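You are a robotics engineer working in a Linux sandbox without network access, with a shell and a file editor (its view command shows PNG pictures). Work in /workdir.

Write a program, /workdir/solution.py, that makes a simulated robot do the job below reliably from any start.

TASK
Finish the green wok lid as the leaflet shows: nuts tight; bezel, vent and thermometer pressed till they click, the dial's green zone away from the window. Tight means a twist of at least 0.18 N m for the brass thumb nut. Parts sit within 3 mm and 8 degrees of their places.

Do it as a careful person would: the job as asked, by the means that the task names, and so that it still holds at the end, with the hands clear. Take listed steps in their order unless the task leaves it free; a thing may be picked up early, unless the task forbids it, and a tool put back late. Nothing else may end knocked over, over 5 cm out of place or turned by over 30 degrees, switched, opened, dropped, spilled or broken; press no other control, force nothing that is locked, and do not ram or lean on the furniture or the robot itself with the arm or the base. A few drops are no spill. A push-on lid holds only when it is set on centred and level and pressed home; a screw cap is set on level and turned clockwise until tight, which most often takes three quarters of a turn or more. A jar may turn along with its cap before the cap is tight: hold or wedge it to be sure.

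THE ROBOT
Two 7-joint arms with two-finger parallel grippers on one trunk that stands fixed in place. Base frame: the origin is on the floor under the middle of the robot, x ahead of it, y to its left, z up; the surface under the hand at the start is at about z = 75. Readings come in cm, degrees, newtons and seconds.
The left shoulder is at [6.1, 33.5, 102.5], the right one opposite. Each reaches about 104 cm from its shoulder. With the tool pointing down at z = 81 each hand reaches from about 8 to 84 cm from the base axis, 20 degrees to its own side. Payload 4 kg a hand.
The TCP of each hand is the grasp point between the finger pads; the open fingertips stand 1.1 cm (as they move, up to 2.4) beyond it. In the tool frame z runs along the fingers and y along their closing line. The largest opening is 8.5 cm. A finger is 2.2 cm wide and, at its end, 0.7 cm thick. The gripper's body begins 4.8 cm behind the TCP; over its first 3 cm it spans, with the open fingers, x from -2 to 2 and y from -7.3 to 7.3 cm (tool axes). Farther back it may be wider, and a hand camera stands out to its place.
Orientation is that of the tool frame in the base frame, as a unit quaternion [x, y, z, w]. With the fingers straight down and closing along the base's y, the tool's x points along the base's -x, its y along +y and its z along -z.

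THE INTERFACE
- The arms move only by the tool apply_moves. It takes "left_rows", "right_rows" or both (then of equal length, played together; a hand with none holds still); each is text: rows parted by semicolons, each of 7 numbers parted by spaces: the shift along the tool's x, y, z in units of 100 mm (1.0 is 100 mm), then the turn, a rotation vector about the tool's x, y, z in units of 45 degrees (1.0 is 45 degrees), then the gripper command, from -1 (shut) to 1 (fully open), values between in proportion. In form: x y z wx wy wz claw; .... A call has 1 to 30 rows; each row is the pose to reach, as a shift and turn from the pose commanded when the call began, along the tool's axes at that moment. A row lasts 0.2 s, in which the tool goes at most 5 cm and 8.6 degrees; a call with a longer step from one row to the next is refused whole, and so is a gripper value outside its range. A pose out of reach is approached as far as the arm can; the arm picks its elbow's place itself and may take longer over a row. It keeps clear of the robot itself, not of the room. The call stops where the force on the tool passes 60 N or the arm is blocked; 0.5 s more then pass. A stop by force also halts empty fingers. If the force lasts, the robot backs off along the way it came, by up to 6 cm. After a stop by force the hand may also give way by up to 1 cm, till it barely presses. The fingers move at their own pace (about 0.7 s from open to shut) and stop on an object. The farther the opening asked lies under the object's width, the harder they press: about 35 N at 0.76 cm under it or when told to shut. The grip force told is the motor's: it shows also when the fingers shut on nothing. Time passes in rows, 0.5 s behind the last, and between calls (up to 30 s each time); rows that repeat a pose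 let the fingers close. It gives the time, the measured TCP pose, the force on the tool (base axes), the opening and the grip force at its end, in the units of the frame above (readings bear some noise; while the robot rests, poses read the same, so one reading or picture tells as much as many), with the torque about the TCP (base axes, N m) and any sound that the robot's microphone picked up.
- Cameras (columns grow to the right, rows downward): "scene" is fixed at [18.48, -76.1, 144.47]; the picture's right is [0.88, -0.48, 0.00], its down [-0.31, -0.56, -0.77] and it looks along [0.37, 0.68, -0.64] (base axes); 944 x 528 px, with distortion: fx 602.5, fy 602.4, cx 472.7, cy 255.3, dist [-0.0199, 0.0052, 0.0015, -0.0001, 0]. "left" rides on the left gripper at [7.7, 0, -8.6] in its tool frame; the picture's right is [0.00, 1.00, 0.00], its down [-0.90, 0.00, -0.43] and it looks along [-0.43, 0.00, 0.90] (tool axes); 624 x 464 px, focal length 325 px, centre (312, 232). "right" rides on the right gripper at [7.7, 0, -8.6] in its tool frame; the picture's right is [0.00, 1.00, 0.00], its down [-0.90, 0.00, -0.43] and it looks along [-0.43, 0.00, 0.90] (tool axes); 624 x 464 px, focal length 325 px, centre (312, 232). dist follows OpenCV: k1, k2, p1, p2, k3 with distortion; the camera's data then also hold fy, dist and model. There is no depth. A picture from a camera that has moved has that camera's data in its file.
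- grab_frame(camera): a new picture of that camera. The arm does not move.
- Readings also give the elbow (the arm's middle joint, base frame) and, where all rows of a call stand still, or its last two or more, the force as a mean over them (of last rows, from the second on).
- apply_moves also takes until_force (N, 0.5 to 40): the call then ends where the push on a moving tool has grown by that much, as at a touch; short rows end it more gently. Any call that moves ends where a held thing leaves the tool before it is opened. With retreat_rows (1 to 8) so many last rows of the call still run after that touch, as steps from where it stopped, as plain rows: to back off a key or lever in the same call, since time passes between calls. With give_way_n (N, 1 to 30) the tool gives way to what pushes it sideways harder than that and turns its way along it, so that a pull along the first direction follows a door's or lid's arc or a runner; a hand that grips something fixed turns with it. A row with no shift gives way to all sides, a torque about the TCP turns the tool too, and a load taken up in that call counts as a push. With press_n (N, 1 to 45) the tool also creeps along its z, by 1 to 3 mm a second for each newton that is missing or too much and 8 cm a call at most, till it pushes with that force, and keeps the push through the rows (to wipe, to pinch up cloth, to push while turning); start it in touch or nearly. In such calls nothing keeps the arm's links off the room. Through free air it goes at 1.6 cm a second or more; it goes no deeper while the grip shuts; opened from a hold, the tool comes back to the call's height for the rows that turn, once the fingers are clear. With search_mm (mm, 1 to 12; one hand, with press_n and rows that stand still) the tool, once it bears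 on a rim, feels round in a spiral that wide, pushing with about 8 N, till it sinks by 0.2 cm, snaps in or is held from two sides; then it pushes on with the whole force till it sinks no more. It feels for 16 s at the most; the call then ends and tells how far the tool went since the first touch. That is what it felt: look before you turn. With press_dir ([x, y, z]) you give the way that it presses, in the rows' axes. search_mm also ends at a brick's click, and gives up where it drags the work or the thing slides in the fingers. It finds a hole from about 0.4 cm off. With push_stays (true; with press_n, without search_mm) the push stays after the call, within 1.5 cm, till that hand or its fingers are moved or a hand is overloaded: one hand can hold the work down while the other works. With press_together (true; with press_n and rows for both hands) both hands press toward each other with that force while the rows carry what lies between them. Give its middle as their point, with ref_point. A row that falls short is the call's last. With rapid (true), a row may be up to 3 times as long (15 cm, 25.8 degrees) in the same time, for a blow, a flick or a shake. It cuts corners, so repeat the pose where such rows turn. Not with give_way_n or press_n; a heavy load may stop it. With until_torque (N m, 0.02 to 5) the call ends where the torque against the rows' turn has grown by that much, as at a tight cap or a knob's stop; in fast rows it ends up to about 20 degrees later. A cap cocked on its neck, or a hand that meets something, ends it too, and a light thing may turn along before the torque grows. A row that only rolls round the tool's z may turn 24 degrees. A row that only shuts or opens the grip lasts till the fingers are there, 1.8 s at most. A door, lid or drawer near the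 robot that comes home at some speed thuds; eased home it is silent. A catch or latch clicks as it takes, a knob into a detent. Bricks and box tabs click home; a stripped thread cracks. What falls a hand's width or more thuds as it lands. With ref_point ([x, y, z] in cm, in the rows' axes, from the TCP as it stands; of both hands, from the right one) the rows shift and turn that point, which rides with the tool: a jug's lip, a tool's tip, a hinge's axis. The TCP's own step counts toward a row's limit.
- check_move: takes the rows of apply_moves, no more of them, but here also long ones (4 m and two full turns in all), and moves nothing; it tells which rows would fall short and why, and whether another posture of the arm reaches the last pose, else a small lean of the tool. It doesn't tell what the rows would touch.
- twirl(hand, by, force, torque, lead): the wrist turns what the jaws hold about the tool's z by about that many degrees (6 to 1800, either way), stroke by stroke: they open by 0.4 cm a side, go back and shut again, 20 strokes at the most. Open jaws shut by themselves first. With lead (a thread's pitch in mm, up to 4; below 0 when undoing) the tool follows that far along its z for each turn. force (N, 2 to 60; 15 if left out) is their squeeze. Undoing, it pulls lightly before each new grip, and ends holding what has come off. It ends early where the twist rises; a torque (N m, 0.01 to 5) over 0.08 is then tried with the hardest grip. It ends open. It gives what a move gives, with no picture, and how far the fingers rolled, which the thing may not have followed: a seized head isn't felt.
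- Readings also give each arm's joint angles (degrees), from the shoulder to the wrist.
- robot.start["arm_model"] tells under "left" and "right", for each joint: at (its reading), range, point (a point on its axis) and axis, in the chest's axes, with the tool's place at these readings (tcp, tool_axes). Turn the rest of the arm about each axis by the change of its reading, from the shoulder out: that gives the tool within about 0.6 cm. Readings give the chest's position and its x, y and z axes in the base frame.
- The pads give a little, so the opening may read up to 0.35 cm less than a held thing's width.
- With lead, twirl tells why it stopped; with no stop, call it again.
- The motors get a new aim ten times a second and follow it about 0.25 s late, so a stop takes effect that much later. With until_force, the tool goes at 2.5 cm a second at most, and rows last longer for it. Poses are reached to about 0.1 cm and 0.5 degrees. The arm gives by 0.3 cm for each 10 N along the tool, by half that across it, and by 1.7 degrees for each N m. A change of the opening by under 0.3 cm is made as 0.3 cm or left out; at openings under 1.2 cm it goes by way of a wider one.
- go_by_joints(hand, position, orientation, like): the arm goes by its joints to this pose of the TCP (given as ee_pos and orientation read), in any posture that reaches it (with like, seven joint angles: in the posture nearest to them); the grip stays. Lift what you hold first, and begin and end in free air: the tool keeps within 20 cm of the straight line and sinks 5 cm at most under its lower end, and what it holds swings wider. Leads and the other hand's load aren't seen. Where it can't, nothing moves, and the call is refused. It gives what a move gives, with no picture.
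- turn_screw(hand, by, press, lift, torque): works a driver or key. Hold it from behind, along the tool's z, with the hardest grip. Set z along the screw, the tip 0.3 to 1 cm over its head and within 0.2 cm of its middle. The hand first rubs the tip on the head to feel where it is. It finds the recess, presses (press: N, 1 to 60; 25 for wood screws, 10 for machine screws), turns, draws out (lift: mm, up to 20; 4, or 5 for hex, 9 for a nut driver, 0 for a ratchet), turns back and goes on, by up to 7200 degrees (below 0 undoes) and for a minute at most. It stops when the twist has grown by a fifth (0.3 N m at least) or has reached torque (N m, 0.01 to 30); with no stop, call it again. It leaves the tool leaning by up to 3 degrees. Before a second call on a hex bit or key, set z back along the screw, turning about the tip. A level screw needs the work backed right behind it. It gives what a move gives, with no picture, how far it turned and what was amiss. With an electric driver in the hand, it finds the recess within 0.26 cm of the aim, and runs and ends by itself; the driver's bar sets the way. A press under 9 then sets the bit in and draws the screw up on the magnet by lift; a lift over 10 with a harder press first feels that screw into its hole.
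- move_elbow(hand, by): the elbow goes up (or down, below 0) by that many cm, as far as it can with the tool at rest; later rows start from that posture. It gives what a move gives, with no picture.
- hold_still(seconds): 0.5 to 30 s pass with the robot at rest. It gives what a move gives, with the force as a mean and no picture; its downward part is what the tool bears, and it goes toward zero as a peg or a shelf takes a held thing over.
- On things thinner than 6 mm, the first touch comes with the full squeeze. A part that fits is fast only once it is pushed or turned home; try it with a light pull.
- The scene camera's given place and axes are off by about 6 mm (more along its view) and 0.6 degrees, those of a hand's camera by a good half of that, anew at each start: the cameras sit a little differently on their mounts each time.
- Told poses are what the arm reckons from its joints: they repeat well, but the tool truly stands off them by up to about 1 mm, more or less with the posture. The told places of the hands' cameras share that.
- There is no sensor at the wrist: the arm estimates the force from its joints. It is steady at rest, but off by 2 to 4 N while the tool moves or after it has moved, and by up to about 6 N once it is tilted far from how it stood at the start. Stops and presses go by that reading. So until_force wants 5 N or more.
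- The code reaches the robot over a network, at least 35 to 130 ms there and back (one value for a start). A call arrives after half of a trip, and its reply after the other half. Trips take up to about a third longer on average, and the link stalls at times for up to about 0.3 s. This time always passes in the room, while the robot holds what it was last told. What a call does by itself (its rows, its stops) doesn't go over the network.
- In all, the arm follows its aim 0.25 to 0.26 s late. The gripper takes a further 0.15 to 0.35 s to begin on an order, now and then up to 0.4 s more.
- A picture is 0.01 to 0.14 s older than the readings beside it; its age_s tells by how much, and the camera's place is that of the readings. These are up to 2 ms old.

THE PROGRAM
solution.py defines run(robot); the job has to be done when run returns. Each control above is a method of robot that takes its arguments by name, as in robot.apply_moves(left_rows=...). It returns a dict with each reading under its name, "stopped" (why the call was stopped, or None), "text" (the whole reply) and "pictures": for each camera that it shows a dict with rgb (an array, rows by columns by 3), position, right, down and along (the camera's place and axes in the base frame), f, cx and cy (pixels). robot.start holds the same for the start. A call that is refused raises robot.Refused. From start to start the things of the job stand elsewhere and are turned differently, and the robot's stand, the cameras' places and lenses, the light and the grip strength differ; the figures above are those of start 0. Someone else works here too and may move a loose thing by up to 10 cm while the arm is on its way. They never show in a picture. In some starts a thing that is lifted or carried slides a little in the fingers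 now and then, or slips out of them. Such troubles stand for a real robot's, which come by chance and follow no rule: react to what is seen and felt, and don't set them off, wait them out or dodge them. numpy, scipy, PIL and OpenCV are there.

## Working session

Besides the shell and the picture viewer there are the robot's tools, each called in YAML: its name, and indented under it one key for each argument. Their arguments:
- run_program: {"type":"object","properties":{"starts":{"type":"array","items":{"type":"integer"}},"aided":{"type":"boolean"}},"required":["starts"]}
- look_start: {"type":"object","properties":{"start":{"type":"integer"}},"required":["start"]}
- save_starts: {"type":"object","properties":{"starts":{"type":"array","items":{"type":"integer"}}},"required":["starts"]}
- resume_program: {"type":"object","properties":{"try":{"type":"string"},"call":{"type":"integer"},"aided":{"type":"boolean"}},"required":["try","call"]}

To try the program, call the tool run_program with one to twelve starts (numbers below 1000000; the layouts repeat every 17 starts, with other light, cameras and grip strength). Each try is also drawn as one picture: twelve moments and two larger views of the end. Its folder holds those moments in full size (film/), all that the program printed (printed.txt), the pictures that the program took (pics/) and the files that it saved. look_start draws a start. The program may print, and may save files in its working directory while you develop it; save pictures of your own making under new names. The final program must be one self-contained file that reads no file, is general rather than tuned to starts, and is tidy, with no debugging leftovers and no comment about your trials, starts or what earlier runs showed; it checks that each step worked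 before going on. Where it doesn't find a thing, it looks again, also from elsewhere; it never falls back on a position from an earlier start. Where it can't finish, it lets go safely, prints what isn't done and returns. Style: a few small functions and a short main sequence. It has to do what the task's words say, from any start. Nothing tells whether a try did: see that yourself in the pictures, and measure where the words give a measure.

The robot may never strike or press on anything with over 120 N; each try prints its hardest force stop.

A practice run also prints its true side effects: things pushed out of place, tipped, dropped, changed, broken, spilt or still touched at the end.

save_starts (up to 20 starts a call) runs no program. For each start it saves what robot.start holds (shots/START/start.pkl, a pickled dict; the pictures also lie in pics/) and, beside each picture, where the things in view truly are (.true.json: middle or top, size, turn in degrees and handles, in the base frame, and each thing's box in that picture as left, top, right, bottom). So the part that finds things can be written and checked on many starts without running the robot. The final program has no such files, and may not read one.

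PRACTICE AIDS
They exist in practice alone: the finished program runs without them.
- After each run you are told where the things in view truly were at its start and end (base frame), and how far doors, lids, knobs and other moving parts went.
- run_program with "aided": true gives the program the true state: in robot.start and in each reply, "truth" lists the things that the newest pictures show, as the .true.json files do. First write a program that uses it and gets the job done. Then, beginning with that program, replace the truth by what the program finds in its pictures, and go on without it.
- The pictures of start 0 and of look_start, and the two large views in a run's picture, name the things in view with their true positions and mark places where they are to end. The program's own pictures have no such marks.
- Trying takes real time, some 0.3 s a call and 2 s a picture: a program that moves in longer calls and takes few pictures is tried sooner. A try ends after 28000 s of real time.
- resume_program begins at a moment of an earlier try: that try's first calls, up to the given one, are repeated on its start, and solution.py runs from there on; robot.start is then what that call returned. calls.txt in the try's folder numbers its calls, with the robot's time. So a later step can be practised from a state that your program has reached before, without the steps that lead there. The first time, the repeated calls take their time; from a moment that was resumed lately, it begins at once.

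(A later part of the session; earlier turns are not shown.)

```bash
cd /workdir; cat src/a_*.py src/b_*.py src/c_*.py src/d_*.py
```

```text
"""Assembles the green wok lid in the order of its leaflet.

Parts are found by colour and then measured by fitting their outlines to the hand cameras' pictures. Each one is
gripped, measured again in the fingers, set on its place by sight and feel, and checked before the next is fetched.
Lengths are in cm, angles in degrees, poses are 4 x 4 matrices in the base frame.
"""
import contextlib
import functools
import itertools
from dataclasses import dataclass, replace

import cv2
import numpy as np
from scipy.spatial.transform import Rotation

UP = np.array([0.0, 0.0, 1.0])
TABLE = 75.0


class Setback(Exception):
    """A step did not work out; it may be tried again."""


# ---------------------------------------------------------------- geometry

def turn(axis, degrees):
    return Rotation.from_rotvec(np.radians(degrees) * unit(np.asarray(axis, float))).as_matrix()


def pose(position=(0, 0, 0), axes=None):
    result = np.eye(4)
    result[:3, 3] = position
    if axes is not None:
        result[:3, :3] = axes
    return result


def shifted(start, by):
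    return pose(by) @ start


def inverse(transform):
    return np.linalg.inv(transform)


def apply(transform, points):
    return np.asarray(points, float) @ transform[:3, :3].T + transform[:3, 3]


def unit(vectors):
    return vectors / np.maximum(np.linalg.norm(vectors, axis=-1, keepdims=True), 1e-9)


def angle_between(a, b):
    return np.degrees(np.arccos(np.clip(np.sum(unit(a) * unit(b), axis=-1), -1, 1)))


def tilt(transform):
    return angle_between(transform[..., :3, 2], UP)


def heading(vector):
    return np.degrees(np.arctan2(vector[1], vector[0]))


def wrapped(degrees):
    return (degrees + 180) % 360 - 180


def distance(a, b):
    """Level distance between two poses."""
    return np.linalg.norm(a[:2, 3] - b[:2, 3])


def levelled(transform):
    """The pose with its z turned straight up by the shortest way."""
    axis = transform[:3, 2]
    hinge = np.cross(axis, UP) if np.hypot(*axis[:2]) > 1e-6 else transform[:3, 0]
    return pose(transform[:3, 3], turn(hinge, angle_between(axis, UP)) @ transform[:3, :3])


def tool_axes(yaw, pitch=0.0):
    """Fingers down; yaw 180 has the camera ahead, and a positive pitch leans the fingertips toward the camera."""
    return turn(UP, yaw) @ np.diag([-1.0, 1.0, -1.0]) @ turn([0, 1, 0], pitch)


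def tool_yaw(tool):
    return heading(tool[:3, 1]) - 90


# ---------------------------------------------------------------- shapes

def ring_edges(centre, radius, count, contrast=0):
    """Rows of point, tangent and contrast (1: brighter inside, -1: darker inside, 0: either) round a level circle."""
    a = np.linspace(0, 2 * np.pi, count, endpoint=False)
    out = np.c_[np.cos(a), np.sin(a), np.zeros(count)]
    return np.c_[centre + radius * out, np.cross(UP, out), np.full(count, contrast)]


def line_edges(a, b, count, contrast=0):
    return np.c_[np.linspace(a, b, count), np.tile(np.subtract(b, a), (count, 1)), np.full(count, contrast)]


def moved_edges(transform, edges):
    return np.c_[apply(transform, edges[:, :3]), edges[:, 3:6] @ transform[:3, :3].T, edges[:, 6]]


class Solid:
    """A profile of (radius, height) points swept round the z axis, or round a rectangular core for a long part."""
    CELL = 0.02

    def __init__(self, profile, core=(0, 0), marks=None, crisp=True):
        self.profile, self.core, self.crisp = np.array(profile, float), np.array(core, float), crisp
        self.marks = np.zeros((0, 7)) if marks is None else marks
        self.radius, self.height = self.profile.max(axis=0)
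        self.span = np.linalg.norm(self.core) + self.radius
        self.members = [(self, np.zeros(3))]
        self.long = bool(self.core.any())
        self.sides = np.roll(self.profile, -1, axis=0) - self.profile
        self.normals = unit(self.sides[:, ::-1] * [1, -1])
        self.section = np.zeros((int(self.height / self.CELL) + 3, int(self.radius / self.CELL) + 3), np.uint8)
        cv2.fillPoly(self.section, [np.round(self.profile / self.CELL + [0, 1]).astype(np.int32)], 1)
        self.out = ring_edges(0, 1, int(np.clip(20 * self.radius, 16, 80)))[:, :3]
        self.spine = np.sign(np.round(self.out, 6)) * np.append(self.core, 0)
        for out in (1, 0, 0), (0, 1, 0), (-1, 0, 0), (0, -1, 0):
            flank = np.cross(UP, out) * np.append(self.core, 0)
            flank = np.linspace(-flank, flank, int(3 * np.linalg.norm(flank)) + 2)[1:-1] + out * np.append(self.core, 0)
            self.spine, self.out = np.vstack([self.spine, flank]), np.vstack([self.out, np.tile(out, (len(flank), 1))])
        self.rings = self.spine + self.profile[:, :1, None] * self.out + self.profile[:, 1:, None] * UP
        self.points = self.rings.reshape(-1, 3)
        self.middle = UP * self.CELL * np.average(np.arange(len(self.section)) - 1, weights=self.section.sum(axis=1))

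    def contains(self, points):
        radius = np.linalg.norm(np.maximum(np.abs(points[..., :2]) - self.core, 0), axis=-1)
        rows = np.clip(np.round(points[..., 2] / self.CELL + 1), 0, self.section.shape[0] - 1).astype(int)
        columns = np.minimum(np.round(radius / self.CELL), self.section.shape[1] - 1).astype(int)
        return self.section[rows, columns] > 0

    def hides(self, points, eye):
        rays = unit(eye - points) + 1e-9
        half = self.core + self.radius
        near, far = np.sort([(np.r_[-half, 0] - points) / rays, (np.r_[half, self.height] - points) / rays], axis=0)
        enter, leave = np.maximum(near.max(axis=1), 0.07), far.min(axis=1)
        hidden = enter < leave
        steps = enter[hidden, None] + (leave - enter)[hidden, None] * np.linspace(0, 1, 24) ** 1.5
        hidden[hidden] = self.contains(points[hidden, None] + rays[hidden, None] * steps[..., None]).any(axis=1)
        return hidden

    def edges(self, eye):
        """The creases, outlines and marks that are seen from a point."""
        if not self.crisp:
            return self.marks
        faces = self.normals[:, :1, None] * self.out + self.normals[:, 1:, None] * UP
        before = np.roll(faces, 1, axis=0)
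        seen, seen_before = [np.sum(f * (eye - self.rings), axis=2) > 0 for f in (faces, before)]
        crease = np.sum(faces * before, axis=2) < 0.88
        keep = ((seen != seen_before) | (seen & crease)) & (self.profile[:, :1] > 0)
        tangents = np.broadcast_to(np.cross(UP, self.out), self.rings.shape)
        found = [np.c_[self.rings[keep], tangents[keep], unit(faces + before)[keep]]]
        for corner, side, (out, up) in zip(self.profile, self.sides, self.normals):
            graze = (out * corner[0] - up * (eye[2] - corner[1])) / max(out * np.hypot(*eye[:2]), 1e-9)
            if abs(graze) < 0.97 and out > 0 and np.hypot(*side) > 0.2 and not self.long:
                along = corner + np.linspace(0.1, 0.9, int(np.hypot(*side) * 4) + 1)[:, None] * side
                for a in np.radians(heading(eye)) + np.array([1, -1]) * np.arccos(graze):
                    plane = np.array([[np.cos(a), np.sin(a), 0], UP])
                    found.append(np.c_[along @ plane, np.tile(np.r_[side @ plane, [out, up] @ plane], (len(along), 1))])
        found = np.vstack(found)
        found = found[~self.hides(found[:, :3] + 0.04 * found[:, 6:], eye)]
        marks = self.marks if eye[2] > self.height else self.marks[:0]
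        return np.vstack([np.c_[found[:, :6], np.zeros(len(found))], marks])


class Group:
    """Solids that stand together, each as a pair of shape and place."""

    def __init__(self, *members):
        self.members = [(solid, np.array(at, float)) for solid, at in members]

    def hides(self, points, eye):
        return np.any([solid.hides(points - at, eye - at) for solid, at in self.members], axis=0)

    def edges(self, eye):
        found = [moved_edges(pose(at), solid.edges(eye - at)) for solid, at in self.members]
        owner = np.repeat(np.arange(len(found)), [len(edges) for edges in found])
        found = np.vstack(found)
        hidden = [solid.hides(found[:, :3] + 0.03 * UP - at, eye - at) & (owner != index)
                  for index, (solid, at) in enumerate(self.members)]
        return found[~np.any(hidden, axis=0)]


def block(length, width, height, corner=0.02):
    return Solid([(0, 0), (corner, 0), (corner, height), (0, height)], (length / 2 - corner, width / 2 - corner))


def tube(inner, outer, height):
    return Solid([(inner, 0), (outer, 0), (outer, height), (inner, height)])


def stud_holes(radius, height):
    return np.vstack([ring_edges([x, 0, height], radius, 24, -1) for x in (-STUD_X, STUD_X)])


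def dial_marks(height):
    """The hub and the outlines of the three zones; the green one lies toward +y."""
    arcs = np.vstack([ring_edges([0, 0, height], 1.02, 48, 1), ring_edges([0, 0, height], 1.51, 60, -1)])
    arcs = arcs[arcs[:, 1] > -0.45 * np.hypot(arcs[:, 0], arcs[:, 1])]
    border = line_edges((1.1, 0, height), (1.43, 0, height), 5)
    borders = [moved_edges(pose(axes=turn(UP, angle)), border) for angle in (-30, 50, 130, 210)]
    return np.vstack([arcs, ring_edges([0, 0, height], 0.2, 12, -1), *borders])


STUD_X, LID_TOP, STUD_TOP, STAND_TOP = 5.2, 4.5, 11.0, 1.2
WINDOW, VENT, DIAL_HOLE, STUDS = (0, -5.6), (-4, 5.8), (3.6, 5.6), [(-STUD_X, 0), (STUD_X, 0)]
DOME_MARKS = np.vstack([ring_edges([0, 0, LID_TOP], 9.5, 90), ring_edges([*VENT, LID_TOP], 0.8, 28, -1),
                        ring_edges([*DIAL_HOLE, LID_TOP], 0.35, 16, -1), ring_edges([*WINDOW, LID_TOP], 1.78, 36)])
DOME = Solid([(0, 0), (13.85, 0), (13.85, 0.4), (13.1, 0.5), (12.6, 2.2), (11.3, 3.7), (9.5, 4.5), (0, 4.5)],
             marks=DOME_MARKS, crisp=False)
STUD = Solid([(0, 0), (0.3, 0), (0.3, 6.38), (0.2, 6.5), (0, 6.5)])
SHAPES = {
    'lid': Group((DOME, (0, 0, 0)), (tube(2.48, 2.66, 0.7), (*WINDOW, LID_TOP)),
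                 *[(STUD, (*at, LID_TOP)) for at in STUDS]),
    'board': Group((block(23, 14.9, 0.8), (0, 0, 0)), (block(13.9, 2.2, 1), (-3.47, 3.8, 0.8)),
                   (tube(0.42, 0.8, 1.1), (0.52, -3.95, 0.8)), (tube(0.42, 0.8, 2.4), (7.55, -3.8, 0.8))),
    'stand': Group(*[(block(1.6, 5.6, STAND_TOP), (x, 0, -STAND_TOP)) for x in (-3, 3)]),
    'leaflet': Group((block(4, 42.5, 0.1), (0, 0, 0)),
                     *[(block(1.5, 43, 1.75 * (x + 1.5)), (x - 1.3, 0, 0)) for x in np.arange(0, 16, 1.5)]),
    'seal': Solid([(1.8, 0), (2.22, 0), (2.3, 0.08), (2.3, 0.42), (2.22, 0.5), (1.8, 0.5)]),
    'pane': Solid([(0, 0), (2.3, 0), (2.3, 0.5), (0, 0.5)]),
    'bezel': Solid([(2.68, 0), (3, 0), (3, 1), (2.8, 1.2), (1.85, 1.2), (1.85, 0.9), (2.68, 0.9)]),
    'thermometer': Solid([(0, 0), (0.1, 0), (0.3, 0.4), (0.3, 2.4), (2, 2.4), (1.98, 3.53), (1.8, 3.6), (0, 3.6)],
                         marks=dial_marks(3.6)),
    'grommet': Solid([(0.38, 0), (0.65, 0), (0.78, 0.15), (0.78, 0.6), (1.2, 0.6), (1.2, 1.5),
                      (0.48, 1.5), (0.38, 1.4)]),
    'valve': Solid([(0, 0), (0.23, 0), (0.33, 0.12), (0.33, 0.8), (1.2, 0.8), (1.2, 1.65), (0.8, 1.9), (0, 2)]),
    'washer': Solid([(0.33, 0.1), (0.42, 0), (1.29, 0), (1.29, 0.8), (0.42, 0.8), (0.33, 0.7)]),
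    'shield': Solid([(0, 0), (1.4, 0), (1.4, 0.3), (0, 0.3)], (5.6, 0.3), stud_holes(0.36, 0.3)),
    'post': Solid([(0.33, 0), (1.35, 0), (1.35, 0.5), (0.9, 1.05), (0.9, 2.8), (0.44, 2.8), (0.33, 2.7)]),
    'bar': Solid([(0, 0), (1.3, 0), (1.3, 1.6), (0, 1.6)], (5.6, 0.1), stud_holes(0.36, 1.6)),
    'nut': Solid([(0.32, 0), (0.9, 0), (0.9, 0.34), (1.25, 0.34), (1.25, 1.34), (0.32, 1.34)]),
}


FAINT, RECOGNISED, SURE = 0.8, 0.9, 1.15    # scores of a find


@dataclass(eq=False)
class Thing:
    """Something on the table, with how well the pictures bear it out."""
    name: str
    where: np.ndarray
    score: float = 0.0
    shape: object = None
    sure: bool = False

    def __post_init__(self):
        self.shape = self.shape or SHAPES[self.name]

    @property
    def middle(self):
        return apply(self.where, self.shape.middle)

    @property
    def camouflaged(self):
        """Polished parts that stand on edge mirror the table, and so show little of their own colour."""
        return self.name in ('bezel', 'thermometer') and 70 < tilt(self.where) < 110

    def bears_out(self, expected):
        return self.score > RECOGNISED - 0.35 * (self.camouflaged and expected.camouflaged)

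    def covers(self, point):
        x, y, z = np.abs(np.r_[(point - self.middle)[:2], 0] @ self.where[:3, :3])
        return np.linalg.norm(np.maximum([x, y] - self.shape.core, 0)) < self.shape.radius and z < self.shape.height


@dataclass
class Kind:
    """How a part is told and handled."""
    colour: str
    grip_height: float        # the middle of the band that the fingers take
    rests: tuple = (0,)       # the tilts at which it can lie
    drop: float = 0.0         # it may be let go this far above its place
    locks: bool = False       # it has to click or be screwed tight
    lean: float = 30.0        # the most that the tool may lean as it sets the part
    proud: float = 0.3        # lowered into its opening, it may still stand this far above its place
    squash: float = 0.0       # its radius looks this much smaller between the fingers
    wall: float = 0.0         # a soft ring is taken by its wall, which holds the fingers this far apart


KINDS = {
    'seal': Kind('orange', 0.25, drop=0.8, wall=0.85),
    'pane': Kind('glass', 0.25, drop=0.5, squash=0.02),
    'bezel': Kind('white', 0.5, (0, 90, 180), locks=True),
    'thermometer': Kind('dial', 2.95, (0, 52, 90, 180), locks=True, lean=55, proud=1.4),
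    'grommet': Kind('black', 1.05, (0, 47, 90, 180), locks=True, lean=55, squash=0.03),
    'valve': Kind('red', 1.22, (0, 40, 90, 180), locks=True, lean=55, squash=0.04),
    'washer': Kind('white', 0.4, (0, 90), drop=0.8, squash=0.07),
    'shield': Kind('white', 0.0, drop=1.8),
    'post': Kind('black', 2.1, (0, 100, 180), drop=0.5),
    'bar': Kind('beech', 0.8, (0, 90), drop=0.5),
    'nut': Kind('brass', 0.8, (0, 90, 180), locks=True, lean=0, proud=0.8),
}


@dataclass(eq=False)
class Step:
    """A part's place on the lid, and the height at which it first meets what receives it."""
    name: str
    spot: tuple
    seat: float
    entry: float

    @property
    def depth(self):
        return self.entry - self.seat

    def on(self, lid):
        return lid.where @ pose([*self.spot, self.seat])


STEPS = [Step('seal', WINDOW, 4.5, 5.2), Step('pane', WINDOW, 5.0, 5.2), Step('bezel', WINDOW, 4.6, 5.2),
         Step('thermometer', DIAL_HOLE, 2.1, 4.5), Step('grommet', VENT, 3.9, 4.5), Step('valve', VENT, 4.6, 5.4),
         *[Step('washer', stud, 4.5, STUD_TOP) for stud in STUDS], Step('shield', (0, 0), 5.3, STUD_TOP),
         *[Step('post', stud, 5.6, STUD_TOP) for stud in STUDS], Step('bar', (0, 0), 8.4, STUD_TOP),
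         *[Step('nut', stud, 10.0, STUD_TOP) for stud in STUDS]]

# ---------------------------------------------------------------- the gripper and its camera

MOUNT = pose([7.7, 0, -8.6], turn([0, 1, 0], -25.5) @ turn(UP, 90))
PAD_LENGTH, PAD_HALF_WIDTH, FULL_OPENING = 3.74, 1.1, 8.5
BARELY_MET, WELL_MET = 0.28, 0.42    # shares of a shape's edges that a fit finds in the pictures


def fingertip(opening):
    """How far the fingertips stand beyond the TCP."""
    return np.interp(opening, [0, 2.44, 3.44, 4.64, 6.04, 7.3, 8.52], [2.4, 2.39, 2.32, 2.17, 1.88, 1.54, 1.1])


def finger_thickness(behind_tip):
    return np.interp(behind_tip, [0.6, 1.5, 3.7, 4.6, 7.0], [0.7, 1.45, 1.9, 3.1, 4.0])


def pad_edges(opening):
    """The edges of the finger pads and of the bright strips on their flanks, in the tool frame."""
    x, y, tip = PAD_HALF_WIDTH, opening / 2, fingertip(opening)
    inner, outer, root = y + 0.146, y + 0.66, tip - PAD_LENGTH
    one = np.vstack([line_edges((x, inner, tip - 0.6), (x, inner, root + 0.1), 14, 1),
                     line_edges((x, outer, root + 0.1), (x, outer, tip - 0.6), 14, 1),
                     line_edges((x, inner + 0.08, root), (x, outer - 0.08, root), 5, 1),
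                     line_edges((-x, y, tip - 0.6), (-x, y, root + 0.3), 12),
                     line_edges((-0.55, y, tip), (0.55, y, tip), 6),
                     line_edges((0.88, y + 0.1, tip - 0.03), (0.88, outer - 0.1, tip - 0.03), 4)])
    return np.vstack([one, one * [1, -1, 1, 1, -1, 1, -1]])


class View:
    """A picture of a hand camera, with the pose of its tool, the opening of its fingers and what they hold."""

    def __init__(self, picture, tool, mount, opening, held=()):
        self.rgb = cv2.GaussianBlur(picture['rgb'].astype(np.float32), (0, 0), 0.6)
        self.focal, self.centre = picture['f'], np.array([picture['cx'], picture['cy']])
        self.tool, self.mount, self.opening, self.held = tool, mount, opening, held
        self.camera = tool @ mount
        self.eye, self.axes = self.camera[:3, 3], self.camera[:3, :3]

    def project(self, points):
        local = (points - self.eye) @ self.axes
        return self.centre + self.focal * local[..., :2] / np.maximum(local[..., 2:], 0.1)

    def shows(self, points):
        """Which points lie in the picture and are not behind a finger."""
        pixels = self.project(points)
        shown = np.all((pixels > 3) & (pixels < np.array(self.rgb.shape[1::-1]) - 4), axis=-1)
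        eye = self.mount[:3, 3]
        rays = apply(inverse(self.tool), points[shown]) - eye
        planes = np.array([2.0, 1.5, 1.15, 0.6, 0, -0.6, -1.15])
        share = (planes - eye[0]) / np.minimum(rays[..., :1], -1e-6)
        behind_tip = fingertip(self.opening) - (eye[2] + share * rays[..., 2:])
        aside = np.abs(eye[1] + share * rays[..., 1:2]) - self.opening / 2
        blocked = (share < 1) & (behind_tip > np.where(planes > 1.2, PAD_LENGTH, -0.1))
        blocked &= (aside > np.where(share > 0.9, 0.15, -0.08)) & (aside < finger_thickness(behind_tip) + 0.1)
        shown[shown] = ~blocked.any(axis=-1)
        return shown

    def tints(self):
        """How light, how red and how blue each pixel is, on log scales on which the table's wood is zero."""
        hue, saturation, value = cv2.split(cv2.cvtColor(self.rgb / 255, cv2.COLOR_RGB2HSV))
        wood = (abs(hue - 37) < 15) & (abs(saturation - 0.39) < 0.21) & (value > 0.3)
        table = np.median(self.rgb[wood], axis=0) if wood.mean() > 0.02 else np.float32([156, 134, 103])
        red, green, blue = cv2.split(np.log((self.rgb + 2) / (table + 2)))
        return cv2.merge([green, red - green, blue - green])

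    def sample(self, image, pixels):
        pixels = pixels.astype(np.float32)
        return cv2.remap(image, pixels[..., 0], pixels[..., 1], cv2.INTER_CUBIC, borderMode=cv2.BORDER_REPLICATE)

    def trace(self, edges):
        """The pixels of edge points, and the edges' normals there."""
        pixels = self.project(edges[:, :3])
        along = unit(self.project(edges[:, :3] + 0.01 * unit(edges[:, 3:6])) - pixels)
        return pixels, along[:, ::-1] * [1, -1]

    def steps_across(self, edges, reach):
        """For each edge point the offset in pixels to the clearest step nearby, its strength, and the normal."""
        pixels, normals = self.trace(edges)
        offsets = np.arange(-reach - 1, reach + 1.01, 0.5)
        colours = self.sample(self.rgb, pixels[:, None] + normals[:, None] * offsets[:, None])
        change, offsets = colours[:, 2:] - colours[:, :-2], offsets[1:-1]
        signed = np.maximum(0, 1.7 * edges[:, 6:] * change.mean(axis=2))
        strength = np.where(edges[:, 6:] == 0, np.linalg.norm(change, axis=2), signed)
        left, middle, right = strength[:, :-2], strength[:, 1:-1], strength[:, 2:]
        peaks = np.where((middle >= left) & (middle >= right), middle, 0)
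        best = np.argmax(peaks * np.exp(-(offsets[1:-1] / reach) ** 2), axis=1)
        left, middle, right = (a[np.arange(len(best)), best] for a in (left, peaks, right))
        fine = np.clip(0.25 * (left - right) / np.minimum(left - 2 * middle + right, -1e-6), -0.5, 0.5)
        return offsets[1:-1][best] + fine, middle, normals


def unhidden(points, view, others):
    """Which points show in a view, past the other things."""
    seen = view.shows(points)
    for other in (*others, *view.held):
        back = inverse(other.where)
        seen[seen] = ~other.shape.hides(apply(back, points[seen] + 0.05 * UP), apply(back, view.eye))
    return seen


def visible_edges(shape, where, view, others=()):
    edges = moved_edges(where, shape.edges(apply(inverse(where), view.eye)))
    return edges[unhidden(edges[:, :3], view, others)]


def fit(shape, guess, views, slack, reaches=(4, 3, 2, 2), basis=np.eye(3), start=None, others=()):
    """Lays a shape's edges on those of the pictures. Gives its pose and the share of its edges that were met.

    slack holds how far the pose may be off the guess: three shifts and three turns, along the basis' axes.
    """
    where = guess if start is None else start
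    spread = np.kron(np.eye(2), basis) * np.r_[slack[:3], np.radians(slack[3:])]
    prior = np.linalg.inv(spread @ spread.T)
    met = 0.0
    for reach in reaches:
        pivot = where[:3, 3]
        gone = np.r_[pivot - guess[:3, 3], Rotation.from_matrix(where[:3, :3] @ guess[:3, :3].T).as_rotvec()]
        normal_matrix, pull, hits = prior.copy(), -prior @ gone, []
        for view in views:
            edges = visible_edges(shape, where, view, others)
            if len(edges) < 8:
                continue
            offsets, strength, normals = view.steps_across(edges, reach)
            local = (edges[:, :3] - view.eye) @ view.axes
            depth = local[:, 2:]
            slope = np.c_[normals, -np.sum(normals * local[:, :2] / depth, axis=1)] * view.focal / depth @ view.axes.T
            jacobian = np.c_[slope, np.cross(edges[:, :3] - pivot, slope)]
            clear = strength ** 2 / (strength ** 2 + 12.0 ** 2)
            weights = clear / (1 + (offsets / (0.3 * reach)) ** 2)
            normal_matrix += jacobian.T @ (jacobian * weights[:, None])
            pull += jacobian.T @ (weights * offsets)
            hits.append(clear * np.exp(-offsets ** 2))
        if not hits:
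            return where, 0.0
        step = np.linalg.solve(normal_matrix, pull)
        where = pose(pivot + step[:3], Rotation.from_rotvec(step[3:]).as_matrix() @ where[:3, :3])
        met = np.concatenate(hits).mean()
    return where, met


def fit_from_round_about(shape, guess, views, slack, others=()):
    """Fits a large shape from the guess and from round it, and from farther off if it is met badly."""
    fits = []
    for radius, count in (0, 1), (0.5, 6), (1, 12):
        for by in ring_edges(0, radius, count)[:, :3]:
            fits.append(fit(shape, shifted(guess, by), views, slack, (8, 6, 4, 3, 2, 2), others=others))
        if radius and best_met(fits)[1] > WELL_MET:
            break
    return best_met(fits)


def best_met(fits):
    return max(fits, key=lambda found: found[1])


class Pads:
    def __init__(self, opening):
        self.lines = pad_edges(opening)

    def edges(self, eye):
        return self.lines


def calibrate(picture, opening):
    """How the camera really sits on the tool, from the fingers in its picture; and how well they were met."""
    view, pads = View(picture, pose(), MOUNT, opening), Pads(opening)
    view.shows = lambda points: np.ones(len(points), bool)
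    soft = cv2.GaussianBlur(view.rgb[..., 2], (0, 0), 1.5)
    shifts = np.array(list(itertools.product(np.arange(-1.3, 1.31, 0.1), repeat=3)))
    pixels, normals = view.project(pads.lines[:, :3] + shifts[:, None]), view.trace(pads.lines)[1]
    change = view.sample(soft, pixels + normals / 2) - view.sample(soft, pixels - normals / 2)
    score = np.minimum(np.where(pads.lines[:, 6] == 0, np.abs(change), pads.lines[:, 6] * change), 6).mean(axis=1)
    tool, met = fit(pads, pose(), [view], [0.5] * 3 + [0.3] * 3, (4, 3, 2, 2, 2), start=pose(shifts[score.argmax()]))
    return inverse(tool) @ MOUNT, met



# ---------------------------------------------------------------- room for the hand

def box_points(low, high, step):
    grid = np.stack(np.meshgrid(*[np.linspace(a, b, int((b - a) / step) + 2) for a, b in zip(low, high)]), -1)
    return grid[np.any((grid == low) | (grid == high), axis=-1)]


@functools.cache
def hand_points(opening):
    """Points all over the fingers, the gripper, the wrist and what is bolted to it, in the tool frame."""
    points = [box_points((-2.1, -6.4 - opening / 8, -7.8), (2.1, 6.4 + opening / 8, -4.7), 1.1),
              box_points((-6.8, -4.3, -14), (4.3, 4.3, -7.8), 1.6), box_points((-4.5, -4.5, -31), (4.5, 4.5, -14), 4),
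              box_points((4.3, -2.3, -13), (11.5, 2.3, -7.2), 1.6), box_points((4, -5, -18), (10, 5, -13), 4)]
    for behind in 0, 0.3, 0.6, 1, 1.5, 2.2, 3, 3.7, 4.6, 5.6, 6.6:
        across = np.linspace(-1, 1, 6) * (PAD_HALF_WIDTH if behind < 3.5 else 2)
        aside = opening / 2 + np.linspace(0, finger_thickness(behind), 3)
        points.append(list(itertools.product(across, [*aside, *-aside], [fingertip(opening) - behind])))
    return np.vstack(points)


class Relief:
    """How high things stand, on a grid over the table, once for each of four margins round them."""
    CELL, CORNER, SIZE = 0.1, np.array([10, -75]), np.array([1000, 1500])
    MARGINS = (0.15, 0.4, 0.8, 2.0)
    GAPS = np.array([0.1, 0.15, 0.2, 2.0])

    def __init__(self, things):
        patches = []
        for thing in things:
            for solid, at in thing.shape.members:
                rings = apply(thing.where, at + solid.rings)
                for band in np.concatenate([rings, np.roll(rings, 1, axis=0)], axis=1):
                    patches.append((band[:, 2].max(), cv2.convexHull(self.cells(band))))
        layers = [np.full(self.SIZE[::-1], TABLE, np.float32) for _ in self.MARGINS]
        for height, outline in sorted(patches, key=lambda patch: patch[0]):
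            for layer, margin in zip(layers, self.MARGINS if height > TABLE else ()):
                cv2.fillConvexPoly(layer, outline, height)
                cv2.polylines(layer, [outline], True, height, int(2 * margin / self.CELL))
        self.heights = np.dstack(layers)

    def cells(self, points):
        return np.clip(np.round((points[..., :2] - self.CORNER) / self.CELL), 0, self.SIZE - 1).astype(np.int32)

    def under(self, points):
        cells = self.cells(points)
        return self.heights[cells[..., 1], cells[..., 0]]

    def lift_needed(self, tools, points):
        """For each tool pose and margin, how much higher the tool would have to be for its points to be clear."""
        points = points @ tools[:, :3, :3].transpose(0, 2, 1) + tools[:, None, :3, 3]
        return (self.under(points) - points[..., 2:]).max(axis=1) + self.GAPS
```

```bash
cd /workdir; cat src/e_*.py src/f_*.py
```

```text
# ---------------------------------------------------------------- the arms

UPPER_ARM, FOREARM, WRIST_TO_TCP = 42.1, 31.4, 30.95
EASY_REACH, FULL_REACH = 72.0, 73.2
STIFFNESS = 12.0    # newtons for each cm that the hand is held back
TRAVEL_HEIGHT = TABLE + STUD_TOP + 1.5
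HOME_JOINTS = [-32, 20, -5, 94, 2, 66, 0]


def between(start, goal, swing, stride=4.5):
    """Poses from one to the other, the tool swinging by so many degrees about the vertical."""
    rest = Rotation.from_matrix(start[:3, :3].T @ turn(UP, -swing) @ goal[:3, :3]).as_rotvec()
    way = goal[:3, 3] - start[:3, 3]
    count = int(max(np.linalg.norm(way) / stride, np.hypot(swing, np.degrees(np.linalg.norm(rest))) / 7.5)) + 1
    return np.array([pose(start[:3, 3] + share * way,
                          turn(UP, share * swing) @ start[:3, :3] @ Rotation.from_rotvec(share * rest).as_matrix())
                     for share in np.arange(1, count + 1) / count])


class Arm:
    def __init__(self, robot, side):
        self.robot, self.side, self.readings = robot, side, robot.start
        self.sign = 1 if side == 'left' else -1
        chest = pose(robot.start['chest position'], np.transpose(robot.start['chest axes']))
        self.shoulder = apply(chest, robot.start['arm_model'][side]['point'][1])
        self.width = FULL_OPENING
        self.mount = calibrate(robot.start['pictures'][side], self.opening)[0]
        self.load, self.locked = None, 0

    def reading(self, name):
        return np.array(self.readings[f'{self.side}_{name}'], float)

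    @property
    def tool(self):
        return pose(self.reading('ee_pos'), Rotation.from_quat(self.reading('orientation')).as_matrix())

    @property
    def opening(self):
        return float(self.reading('opening'))

    def look(self):
        picture = self.robot.grab_frame(camera=self.side)['pictures'][self.side]
        held = [Thing(self.load.name, self.tool @ self.load.held)] if self.load else []
        return View(picture, self.tool, self.mount, self.opening, held)

    def to_wrist(self, tools):
        return tools[:, :3, 3] - WRIST_TO_TCP * tools[:, :3, 2] - self.shoulder

    def posture(self, tools):
        """With the elbow up: the wrist's distance, the upper arm's slope, the wrist's bend and the tool's roll."""
        wrist = self.to_wrist(tools)
        reach, along = np.linalg.norm(wrist, axis=1, keepdims=True), unit(wrist)
        foot = (UPPER_ARM ** 2 - FOREARM ** 2 + reach ** 2) / (2 * reach)
        elbow = foot * along + np.sqrt(np.maximum(UPPER_ARM ** 2 - foot ** 2, 0)) * unit(UP - along * along[:, 2:])
        hinge = np.cross(wrist - elbow, tools[:, :3, 2])
        roll = np.degrees(np.arctan2(*[np.sum(hinge * -tools[:, :3, axis], axis=1) for axis in (0, 1)]))
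        slope = angle_between(elbow, UP) * np.sign(np.sum(elbow[:, :2] * wrist[:, :2], axis=1))
        return reach[:, 0], slope, angle_between(wrist - elbow, tools[:, :3, 2]), roll

    def strain(self, tools):
        """How awkward these poses are for the arm; infinite where it can't take them."""
        reach, slope, bend, roll = self.posture(tools)
        limits = [(reach, 69, FULL_REACH), (-reach, -38, -28), (-slope, -22, -6), (-bend, -35, -18), (bend, 100, 112),
                  (np.abs(roll), 100, 150)]
        shares = np.array([np.maximum(value - easy, 0) / (most - easy) for value, easy, most in limits])
        return np.where(shares.max(axis=0) > 1, np.inf, 4 * (shares ** 2).sum(axis=0))

    def within_reach(self, tools):
        """The poses, drawn toward the shoulder where they are too far from it."""
        wrist, tools = self.to_wrist(tools), tools.copy()
        excess = np.hypot(*wrist[:, :2].T) - np.sqrt(EASY_REACH ** 2 - wrist[:, 2] ** 2)
        tools[:, :2, 3] -= np.maximum(excess, 0)[:, None] * unit(wrist[:, :2])
        return tools

    def call(self, control, **arguments):
        """Runs a control, counts the parts that it hears click in or out, and tells why it stopped."""
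        try:
            self.readings = getattr(self.robot, control)(**arguments)
        except self.robot.Refused as refusal:
            self.readings = self.robot.hold_still(seconds=0.5)
            raise Setback(f'{control} was refused: {refusal}') from refusal
        heard = self.readings['text'].partition('heard:')[2].partition('\n')[0]
        self.locked += heard.count('snap') - heard.count('pop')
        if self.load and self.opening < self.load.width - 0.55:
            name, self.load = self.load.name, None
            raise Setback(f'the {name} has left the fingers')
        return self.readings['stopped']

    def play(self, tools, **options):
        """Moves through up to 30 poses. Tells why it stopped."""
        steps = inverse(self.tool) @ tools
        rows = np.c_[steps[:, :3, 3] / 10, Rotation.from_matrix(steps[:, :3, :3]).as_rotvec(degrees=True) / 45,
                     np.full(len(steps), np.clip(2 * self.width / FULL_OPENING - 1, -1, 1))]
        text = ';'.join(' '.join(f'{value:.5f}' for value in row) for row in rows)
        return self.call('apply_moves', **{f'{self.side}_rows': text}, **options)

    def follow(self, tools):
        """Moves through poses in free air."""
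        for leg in np.array_split(tools, len(tools) // 30 + 1):
            stopped = self.play(leg)
            if (not stopped or 'left the tool' in stopped) and 0.5 < np.linalg.norm((self.tool - leg[-1])[:3, 3]) < 5:
                stopped = self.play(between(self.tool, leg[-1], 0, 2))
            if stopped or np.linalg.norm((self.tool - leg[-1])[:3, 3]) > 1:
                raise Setback(f'the {self.side} arm did not get through: {stopped or "it fell short"}')

    def settle(self, goal):
        """Goes to a pose nearby, and corrects what is left over."""
        for _ in range(3):
            self.follow(np.concatenate([between(self.tool, goal, 0, 1.5), [goal] * 2]))
            if distance(self.tool, goal) < 0.07:
                break

    def lower(self, by, force=7, stride=0.3):
        """Goes straight down until it has gone so far or touches."""
        self.play(between(self.tool, shifted(self.tool, -by * UP), 0, max(stride, by / 29)), until_force=force)

    def push(self, by, force):
        """Pushes something down that may give by so much."""
        self.lower(by + 0.4 + force / STIFFNESS, force, 0.1)

    def rise(self, by):
        self.follow(self.within_reach(between(self.tool, shifted(self.tool, by * UP), 0, 2)))

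    def open_to(self, width):
        self.width = np.clip(width, 0, FULL_OPENING)
        self.play(np.array([self.tool]))

    def twirl(self, by, torque):
        """Screws on what is between the fingers, and ends with them open. Tells why it stopped."""
        try:
            stopped = self.call('twirl', hand=self.side, by=by, force=15, torque=torque, lead=1.0)
        except Setback:
            self.open_to(self.opening + CLEARANCE)
            raise
        self.width = self.opening
        return stopped

    def swing_to(self, goal):
        """The way across to a pose, swinging to the side that keeps the wrist's roll within its range."""
        def final_roll(way):
            rolls = np.r_[self.sign * self.reading('joint angles')[6], self.posture(way)[3]]
            return abs(np.unwrap(rolls, period=360)[-1])

        swing = wrapped(tool_yaw(goal) - tool_yaw(self.tool))
        ways = [between(self.tool, goal, angle, 4) for angle in (swing, swing - np.copysign(360, swing))]
        return ways[1] if final_roll(ways[0]) > 180 > final_roll(ways[1]) else ways[0]

    def travel(self, goal, relief):
        """Goes up as far as the things on the way ask for, across, and down to a pose."""
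        start, way = self.tool, self.swing_to(goal)
        points = hand_points(round(max(self.width, self.opening), 1))
        if self.load:
            points = np.vstack([points, apply(self.load.held, self.load.shape.points)])
        lowest = (way[:, 2, :3] @ points.T).min(axis=1)
        clear = way[:, 2, 3] + relief.lift_needed(self.within_reach(way), points)[:, -1]
        way[:, 2, 3] = np.maximum(way[:, 2, 3], max(clear.max(), TRAVEL_HEIGHT - lowest.min()))
        top = shifted(start, max(way[0, 2, 3] - start[2, 3], 0) * UP)
        way = np.concatenate([between(start, top, 0, 3), way, between(way[-1], goal, 0, 3), [goal]])
        self.follow(self.within_reach(way))

    @property
    def home(self):
        x, y, _ = self.shoulder
        return pose([x + 38, y + 20 * self.sign, TABLE + 23], tool_axes(180 + 28 * self.sign))

    def park(self, relief):
        """Goes home, and there into the posture that the plans count on."""
        if distance(self.tool, self.home) > 3:
            with contextlib.suppress(Setback):
                self.travel(self.home, relief)
        if distance(self.tool, self.home) > 3 or np.abs(self.reading('joint angles') - HOME_JOINTS).max() > 45:
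            self.go_home_by_joints()

    def go_home_by_joints(self):
        self.call('go_by_joints', hand=self.side, position=self.home[:3, 3].tolist(), like=HOME_JOINTS,
                  orientation=Rotation.from_matrix(self.home[:3, :3]).as_quat().tolist())


# ---------------------------------------------------------------- choosing a grip

CLEARANCE, SQUEEZE = 1.0, 0.8
STEEPEST = 62.0


@dataclass
class Load:
    """A part in the fingers, with its pose in the tool frame and its width between them."""
    name: str
    held: np.ndarray
    width: float
    tilted: float = 0.0    # how it lay when it was taken
    misses: int = 0        # how often it would not go in

    def shape(self):
        free = SHAPES[self.name]
        return Solid(np.minimum(free.profile, [free.radius - KINDS[self.name].squash, np.inf]), free.core, free.marks)


@dataclass
class Goal:
    """The poses that a part may be given. If it is keyed, only the first is right and the others are its spins."""
    poses: np.ndarray
    step: Step = None
    keyed: bool = False
    lean: float = STEEPEST
    drop: float = 0.2


@dataclass
class Plan:
    """The tool's poses for taking a part and for setting it, and how far above its goal it has to be let go."""
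    cost: float
    arm: Arm
    load: Load
    goal: Goal
    place: np.ndarray
    drop: float
    pick: np.ndarray = None
    part: Thing = None


def cheapest(plans):
    return min((plan for plan in plans if plan and np.isfinite(plan.cost)), key=lambda plan: plan.cost, default=None)


@functools.cache
def grips(name):
    """The ways to hold a part across its axis, each with a cost for how little of it the pads cover."""
    shape, kind, found = SHAPES[name], KINDS[name], []
    heights = np.arange(0.01, shape.height, 0.02)
    radii = shape.CELL * np.array([np.flatnonzero(shape.section[int(h / shape.CELL) + 1]).max() for h in heights])
    offsets = (0, -0.6, 0.6, -2.5, 2.5) if shape.long else (0,) if kind.wall else (0, -0.35, 0.35, -0.7, 0.7)
    depths = -0.1, 0.05, 0.15, 0.3, 0.45, 0.65, 0.9
    for lean, offset, depth in itertools.product(range(-180, 180, 10), offsets, depths):
        axes, along, off = tool_axes(0, lean).T, offset * shape.long, offset * (not shape.long)
        x, _, z = (np.outer(heights - kind.grip_height, axes[:, 2]) + [off, 0, -depth]).T
        radius = radii[(np.abs(x) < PAD_HALF_WIDTH + 0.2) & (z < 0.15)].max(initial=0)
        covered = 0.02 * np.sum((np.abs(x) < PAD_HALF_WIDTH - 0.2) & (z < 0) & (radii > radius - 0.09))
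        if covered < 0.19 or radius < np.interp(kind.grip_height, heights, radii) - 0.1:
            continue
        width = kind.wall or 2 * (radius + shape.core[1])
        cost = 8 * (1.3 - min(covered / min(0.8, 0.7 * shape.height), 1) - min(depth + 0.15, 0.3)) + 2 * abs(offset)
        rolls = [roll for roll in (0, -5, 5, -9, 9, -13, 13) if not roll or (shape.long and depth > abs(roll) / 35)]
        for side, roll in itertools.product((-1, 1) if kind.wall else (0,), rolls):
            middle = [off, side * (shape.radius - width / 2), fingertip(width) - depth]
            rolled = axes @ turn([1, 0, 0], roll)
            held = pose(middle - rolled @ [along, 0, kind.grip_height], rolled)
            found.append((cost + abs(roll) / 2, Load(name, held, width)))
    return found


def spins(shape, first=0):
    """The turns about its axis that leave a part's outline as it is."""
    return np.array([pose(axes=turn(UP, first + angle)) for angle in range(0, 360, 180 if shape.long else 10)])


def leans(tools):
    return 180 - tilt(tools)


def rate(arm, relief, load, tools, goal=None):
    """The cost of having the hand at each of these poses, and how far above each it has to stay."""
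    rise = goal.step.depth + 0.5 if goal and goal.step else 0
    costs = np.maximum(arm.strain(tools), arm.strain(shifted(tools, rise * UP)))
    costs += (leans(tools) / 28) ** 2 + leans(tools) / 20
    costs[(leans(tools) > (goal.lean + 2 if goal else STEEPEST)) | (np.abs(tools[:, 2, 1]) > 0.3)] = np.inf
    if goal and not goal.step:    # a part that lies on its side is best taken up again with its top toward the robot
        costs += 8 * (1 + tools[:, 0, :3] @ load.held[:3, 2])
    lifts, able = np.zeros(len(tools)), np.isfinite(costs)
    if able.any():
        needed = np.maximum(*[relief.lift_needed(tools[able], hand_points(round(load.width + extra, 1)))
                              for extra in (0, CLEARANCE)])
        lifts[able] = np.maximum(needed[:, 0], 0)
        cramped = (needed[:, 1:3] > lifts[able, None] + 0.11) @ [4, 1.5] + 0.5 * (needed[:, 3] > lifts[able] + 2.1)
        costs[able] += np.where(needed[:, 0] > (goal.drop if goal else 0), np.inf, cramped + 2 * lifts[able])
    return costs, lifts


def suits(load, goal):
    """A part that is to be screwed on has to lie on the axis of the wrist."""
    return goal.lean > 0 or (abs(load.held[0, 3]) < 0.2 and tilt(load.held) > 176)


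def plan_place(arm, relief, load, goal):
    """The easiest way for an arm to bring a load to its goal."""
    held = load.held
    if not goal.keyed and not load.shape.long:
        held = held @ pose(axes=turn(UP, heading(held[1, :2]) - 90))
    places = goal.poses[:1 if goal.keyed else None] @ inverse(held)
    costs, lifts = rate(arm, relief, load, places, replace(goal, lean=goal.lean + 3, drop=goal.drop + 0.25))
    costs += np.abs(arm.posture(places)[3] - arm.posture(arm.tool[None])[3]) / 200
    best = costs.argmin()
    return Plan(costs[best] if suits(load, goal) else np.inf, arm, load, goal, places[best], lifts[best])


def plan_move(arms, relief, part, goal):
    """The easiest way for one arm to take a part from where it is to its goal, or None."""
    lying = 3 < tilt(part.where) < 177 and not part.shape.long
    turns = spins(part.shape, heading(part.where[2, :2]) if lying else 0)
    options, best = [], None
    for cost, load in grips(part.name):
        least = [leans(poses @ inverse(load.held)).min() for poses in (part.where @ turns, goal.poses)]
        if least[0] <= STEEPEST and least[1] <= goal.lean + 2 and suits(load, goal):
            options.append((cost + sum(least) / 20, cost, load))
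    for (least, cost, load), arm in itertools.product(sorted(options, key=lambda option: option[0]), arms):
        if best and least > best.cost:
            break
        picks = part.where @ turns @ inverse(load.held)
        pick_costs = rate(arm, relief, load, picks)[0]
        if not np.isfinite(pick_costs).any():
            continue
        places = (goal.poses[0] @ turns if goal.keyed else goal.poses) @ inverse(load.held)
        place_costs, lifts = rate(arm, relief, load, places, goal)
        rolls = np.abs(arm.posture(picks)[3][:, None] - arm.posture(places)[3])
        costs = cost + pick_costs[:, None] + place_costs + rolls / 200
        if goal.keyed:
            costs[~np.eye(len(costs), dtype=bool)] = np.inf
        i, j = np.unravel_index(costs.argmin(), costs.shape)
        taken = Load(part.name, inverse(picks[i]) @ part.where, load.width, tilt(part.where))
        best = cheapest([best, Plan(costs[i, j], arm, taken, goal, places[j], lifts[j], picks[i], part)])
    return best


def seat_goal(step, lid):
    kind = KINDS[step.name]
    return Goal(step.on(lid) @ spins(SHAPES[step.name]), step, step.name == 'thermometer', kind.lean, kind.drop)


def table_goal(name, rest, relief):
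    """The part lying at this tilt on one of the roomiest spots of the table that both arms reach."""
    shape, poses = SHAPES[name], []
    spots = level_grid([50, 0, TABLE], (12, 30), 0.5)
    room = 0.5 * cv2.distanceTransform(np.uint8(relief.under(spots)[..., 2] <= TABLE), cv2.DIST_L2, 5)
    worth = np.minimum(room, shape.span + 7) - np.linalg.norm(spots - [47, 0, TABLE], axis=-1) / 10
    worth[room < shape.span + 1] = -np.inf
    while len(poses) < 4 * 36 and np.isfinite(worth.max()):
        spot = spots[np.unravel_index(worth.argmax(), worth.shape)]
        worth[np.linalg.norm(spots - spot, axis=-1) < 10] = -np.inf
        for angle, flip in zip(range(0, 360, 10), itertools.cycle((0, 180))):
            poses.append(resting(shape, turn(UP, angle) @ turn([0, 1, 0], rest) @ turn(UP, flip), spot, relief))
    return Goal(np.array(poses or [pose([0, 0, 0])]))


def goals(step, lid, relief, tilted):
    """Where a part that is tilted so far may go next: onto the lid, else where it can be taken in a better way."""
    dial = step.name == 'thermometer'
    if not dial or tilted < 70:
        yield seat_goal(step, lid)
    if dial:
        yield replace(seat_goal(replace(step, seat=step.entry - 1), lid), keyed=False)
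    for rest in KINDS[step.name].rests[dial or step.name == 'valve':]:
        if rest < max(tilted + 20, 60):
            yield table_goal(step.name, rest, relief)
```

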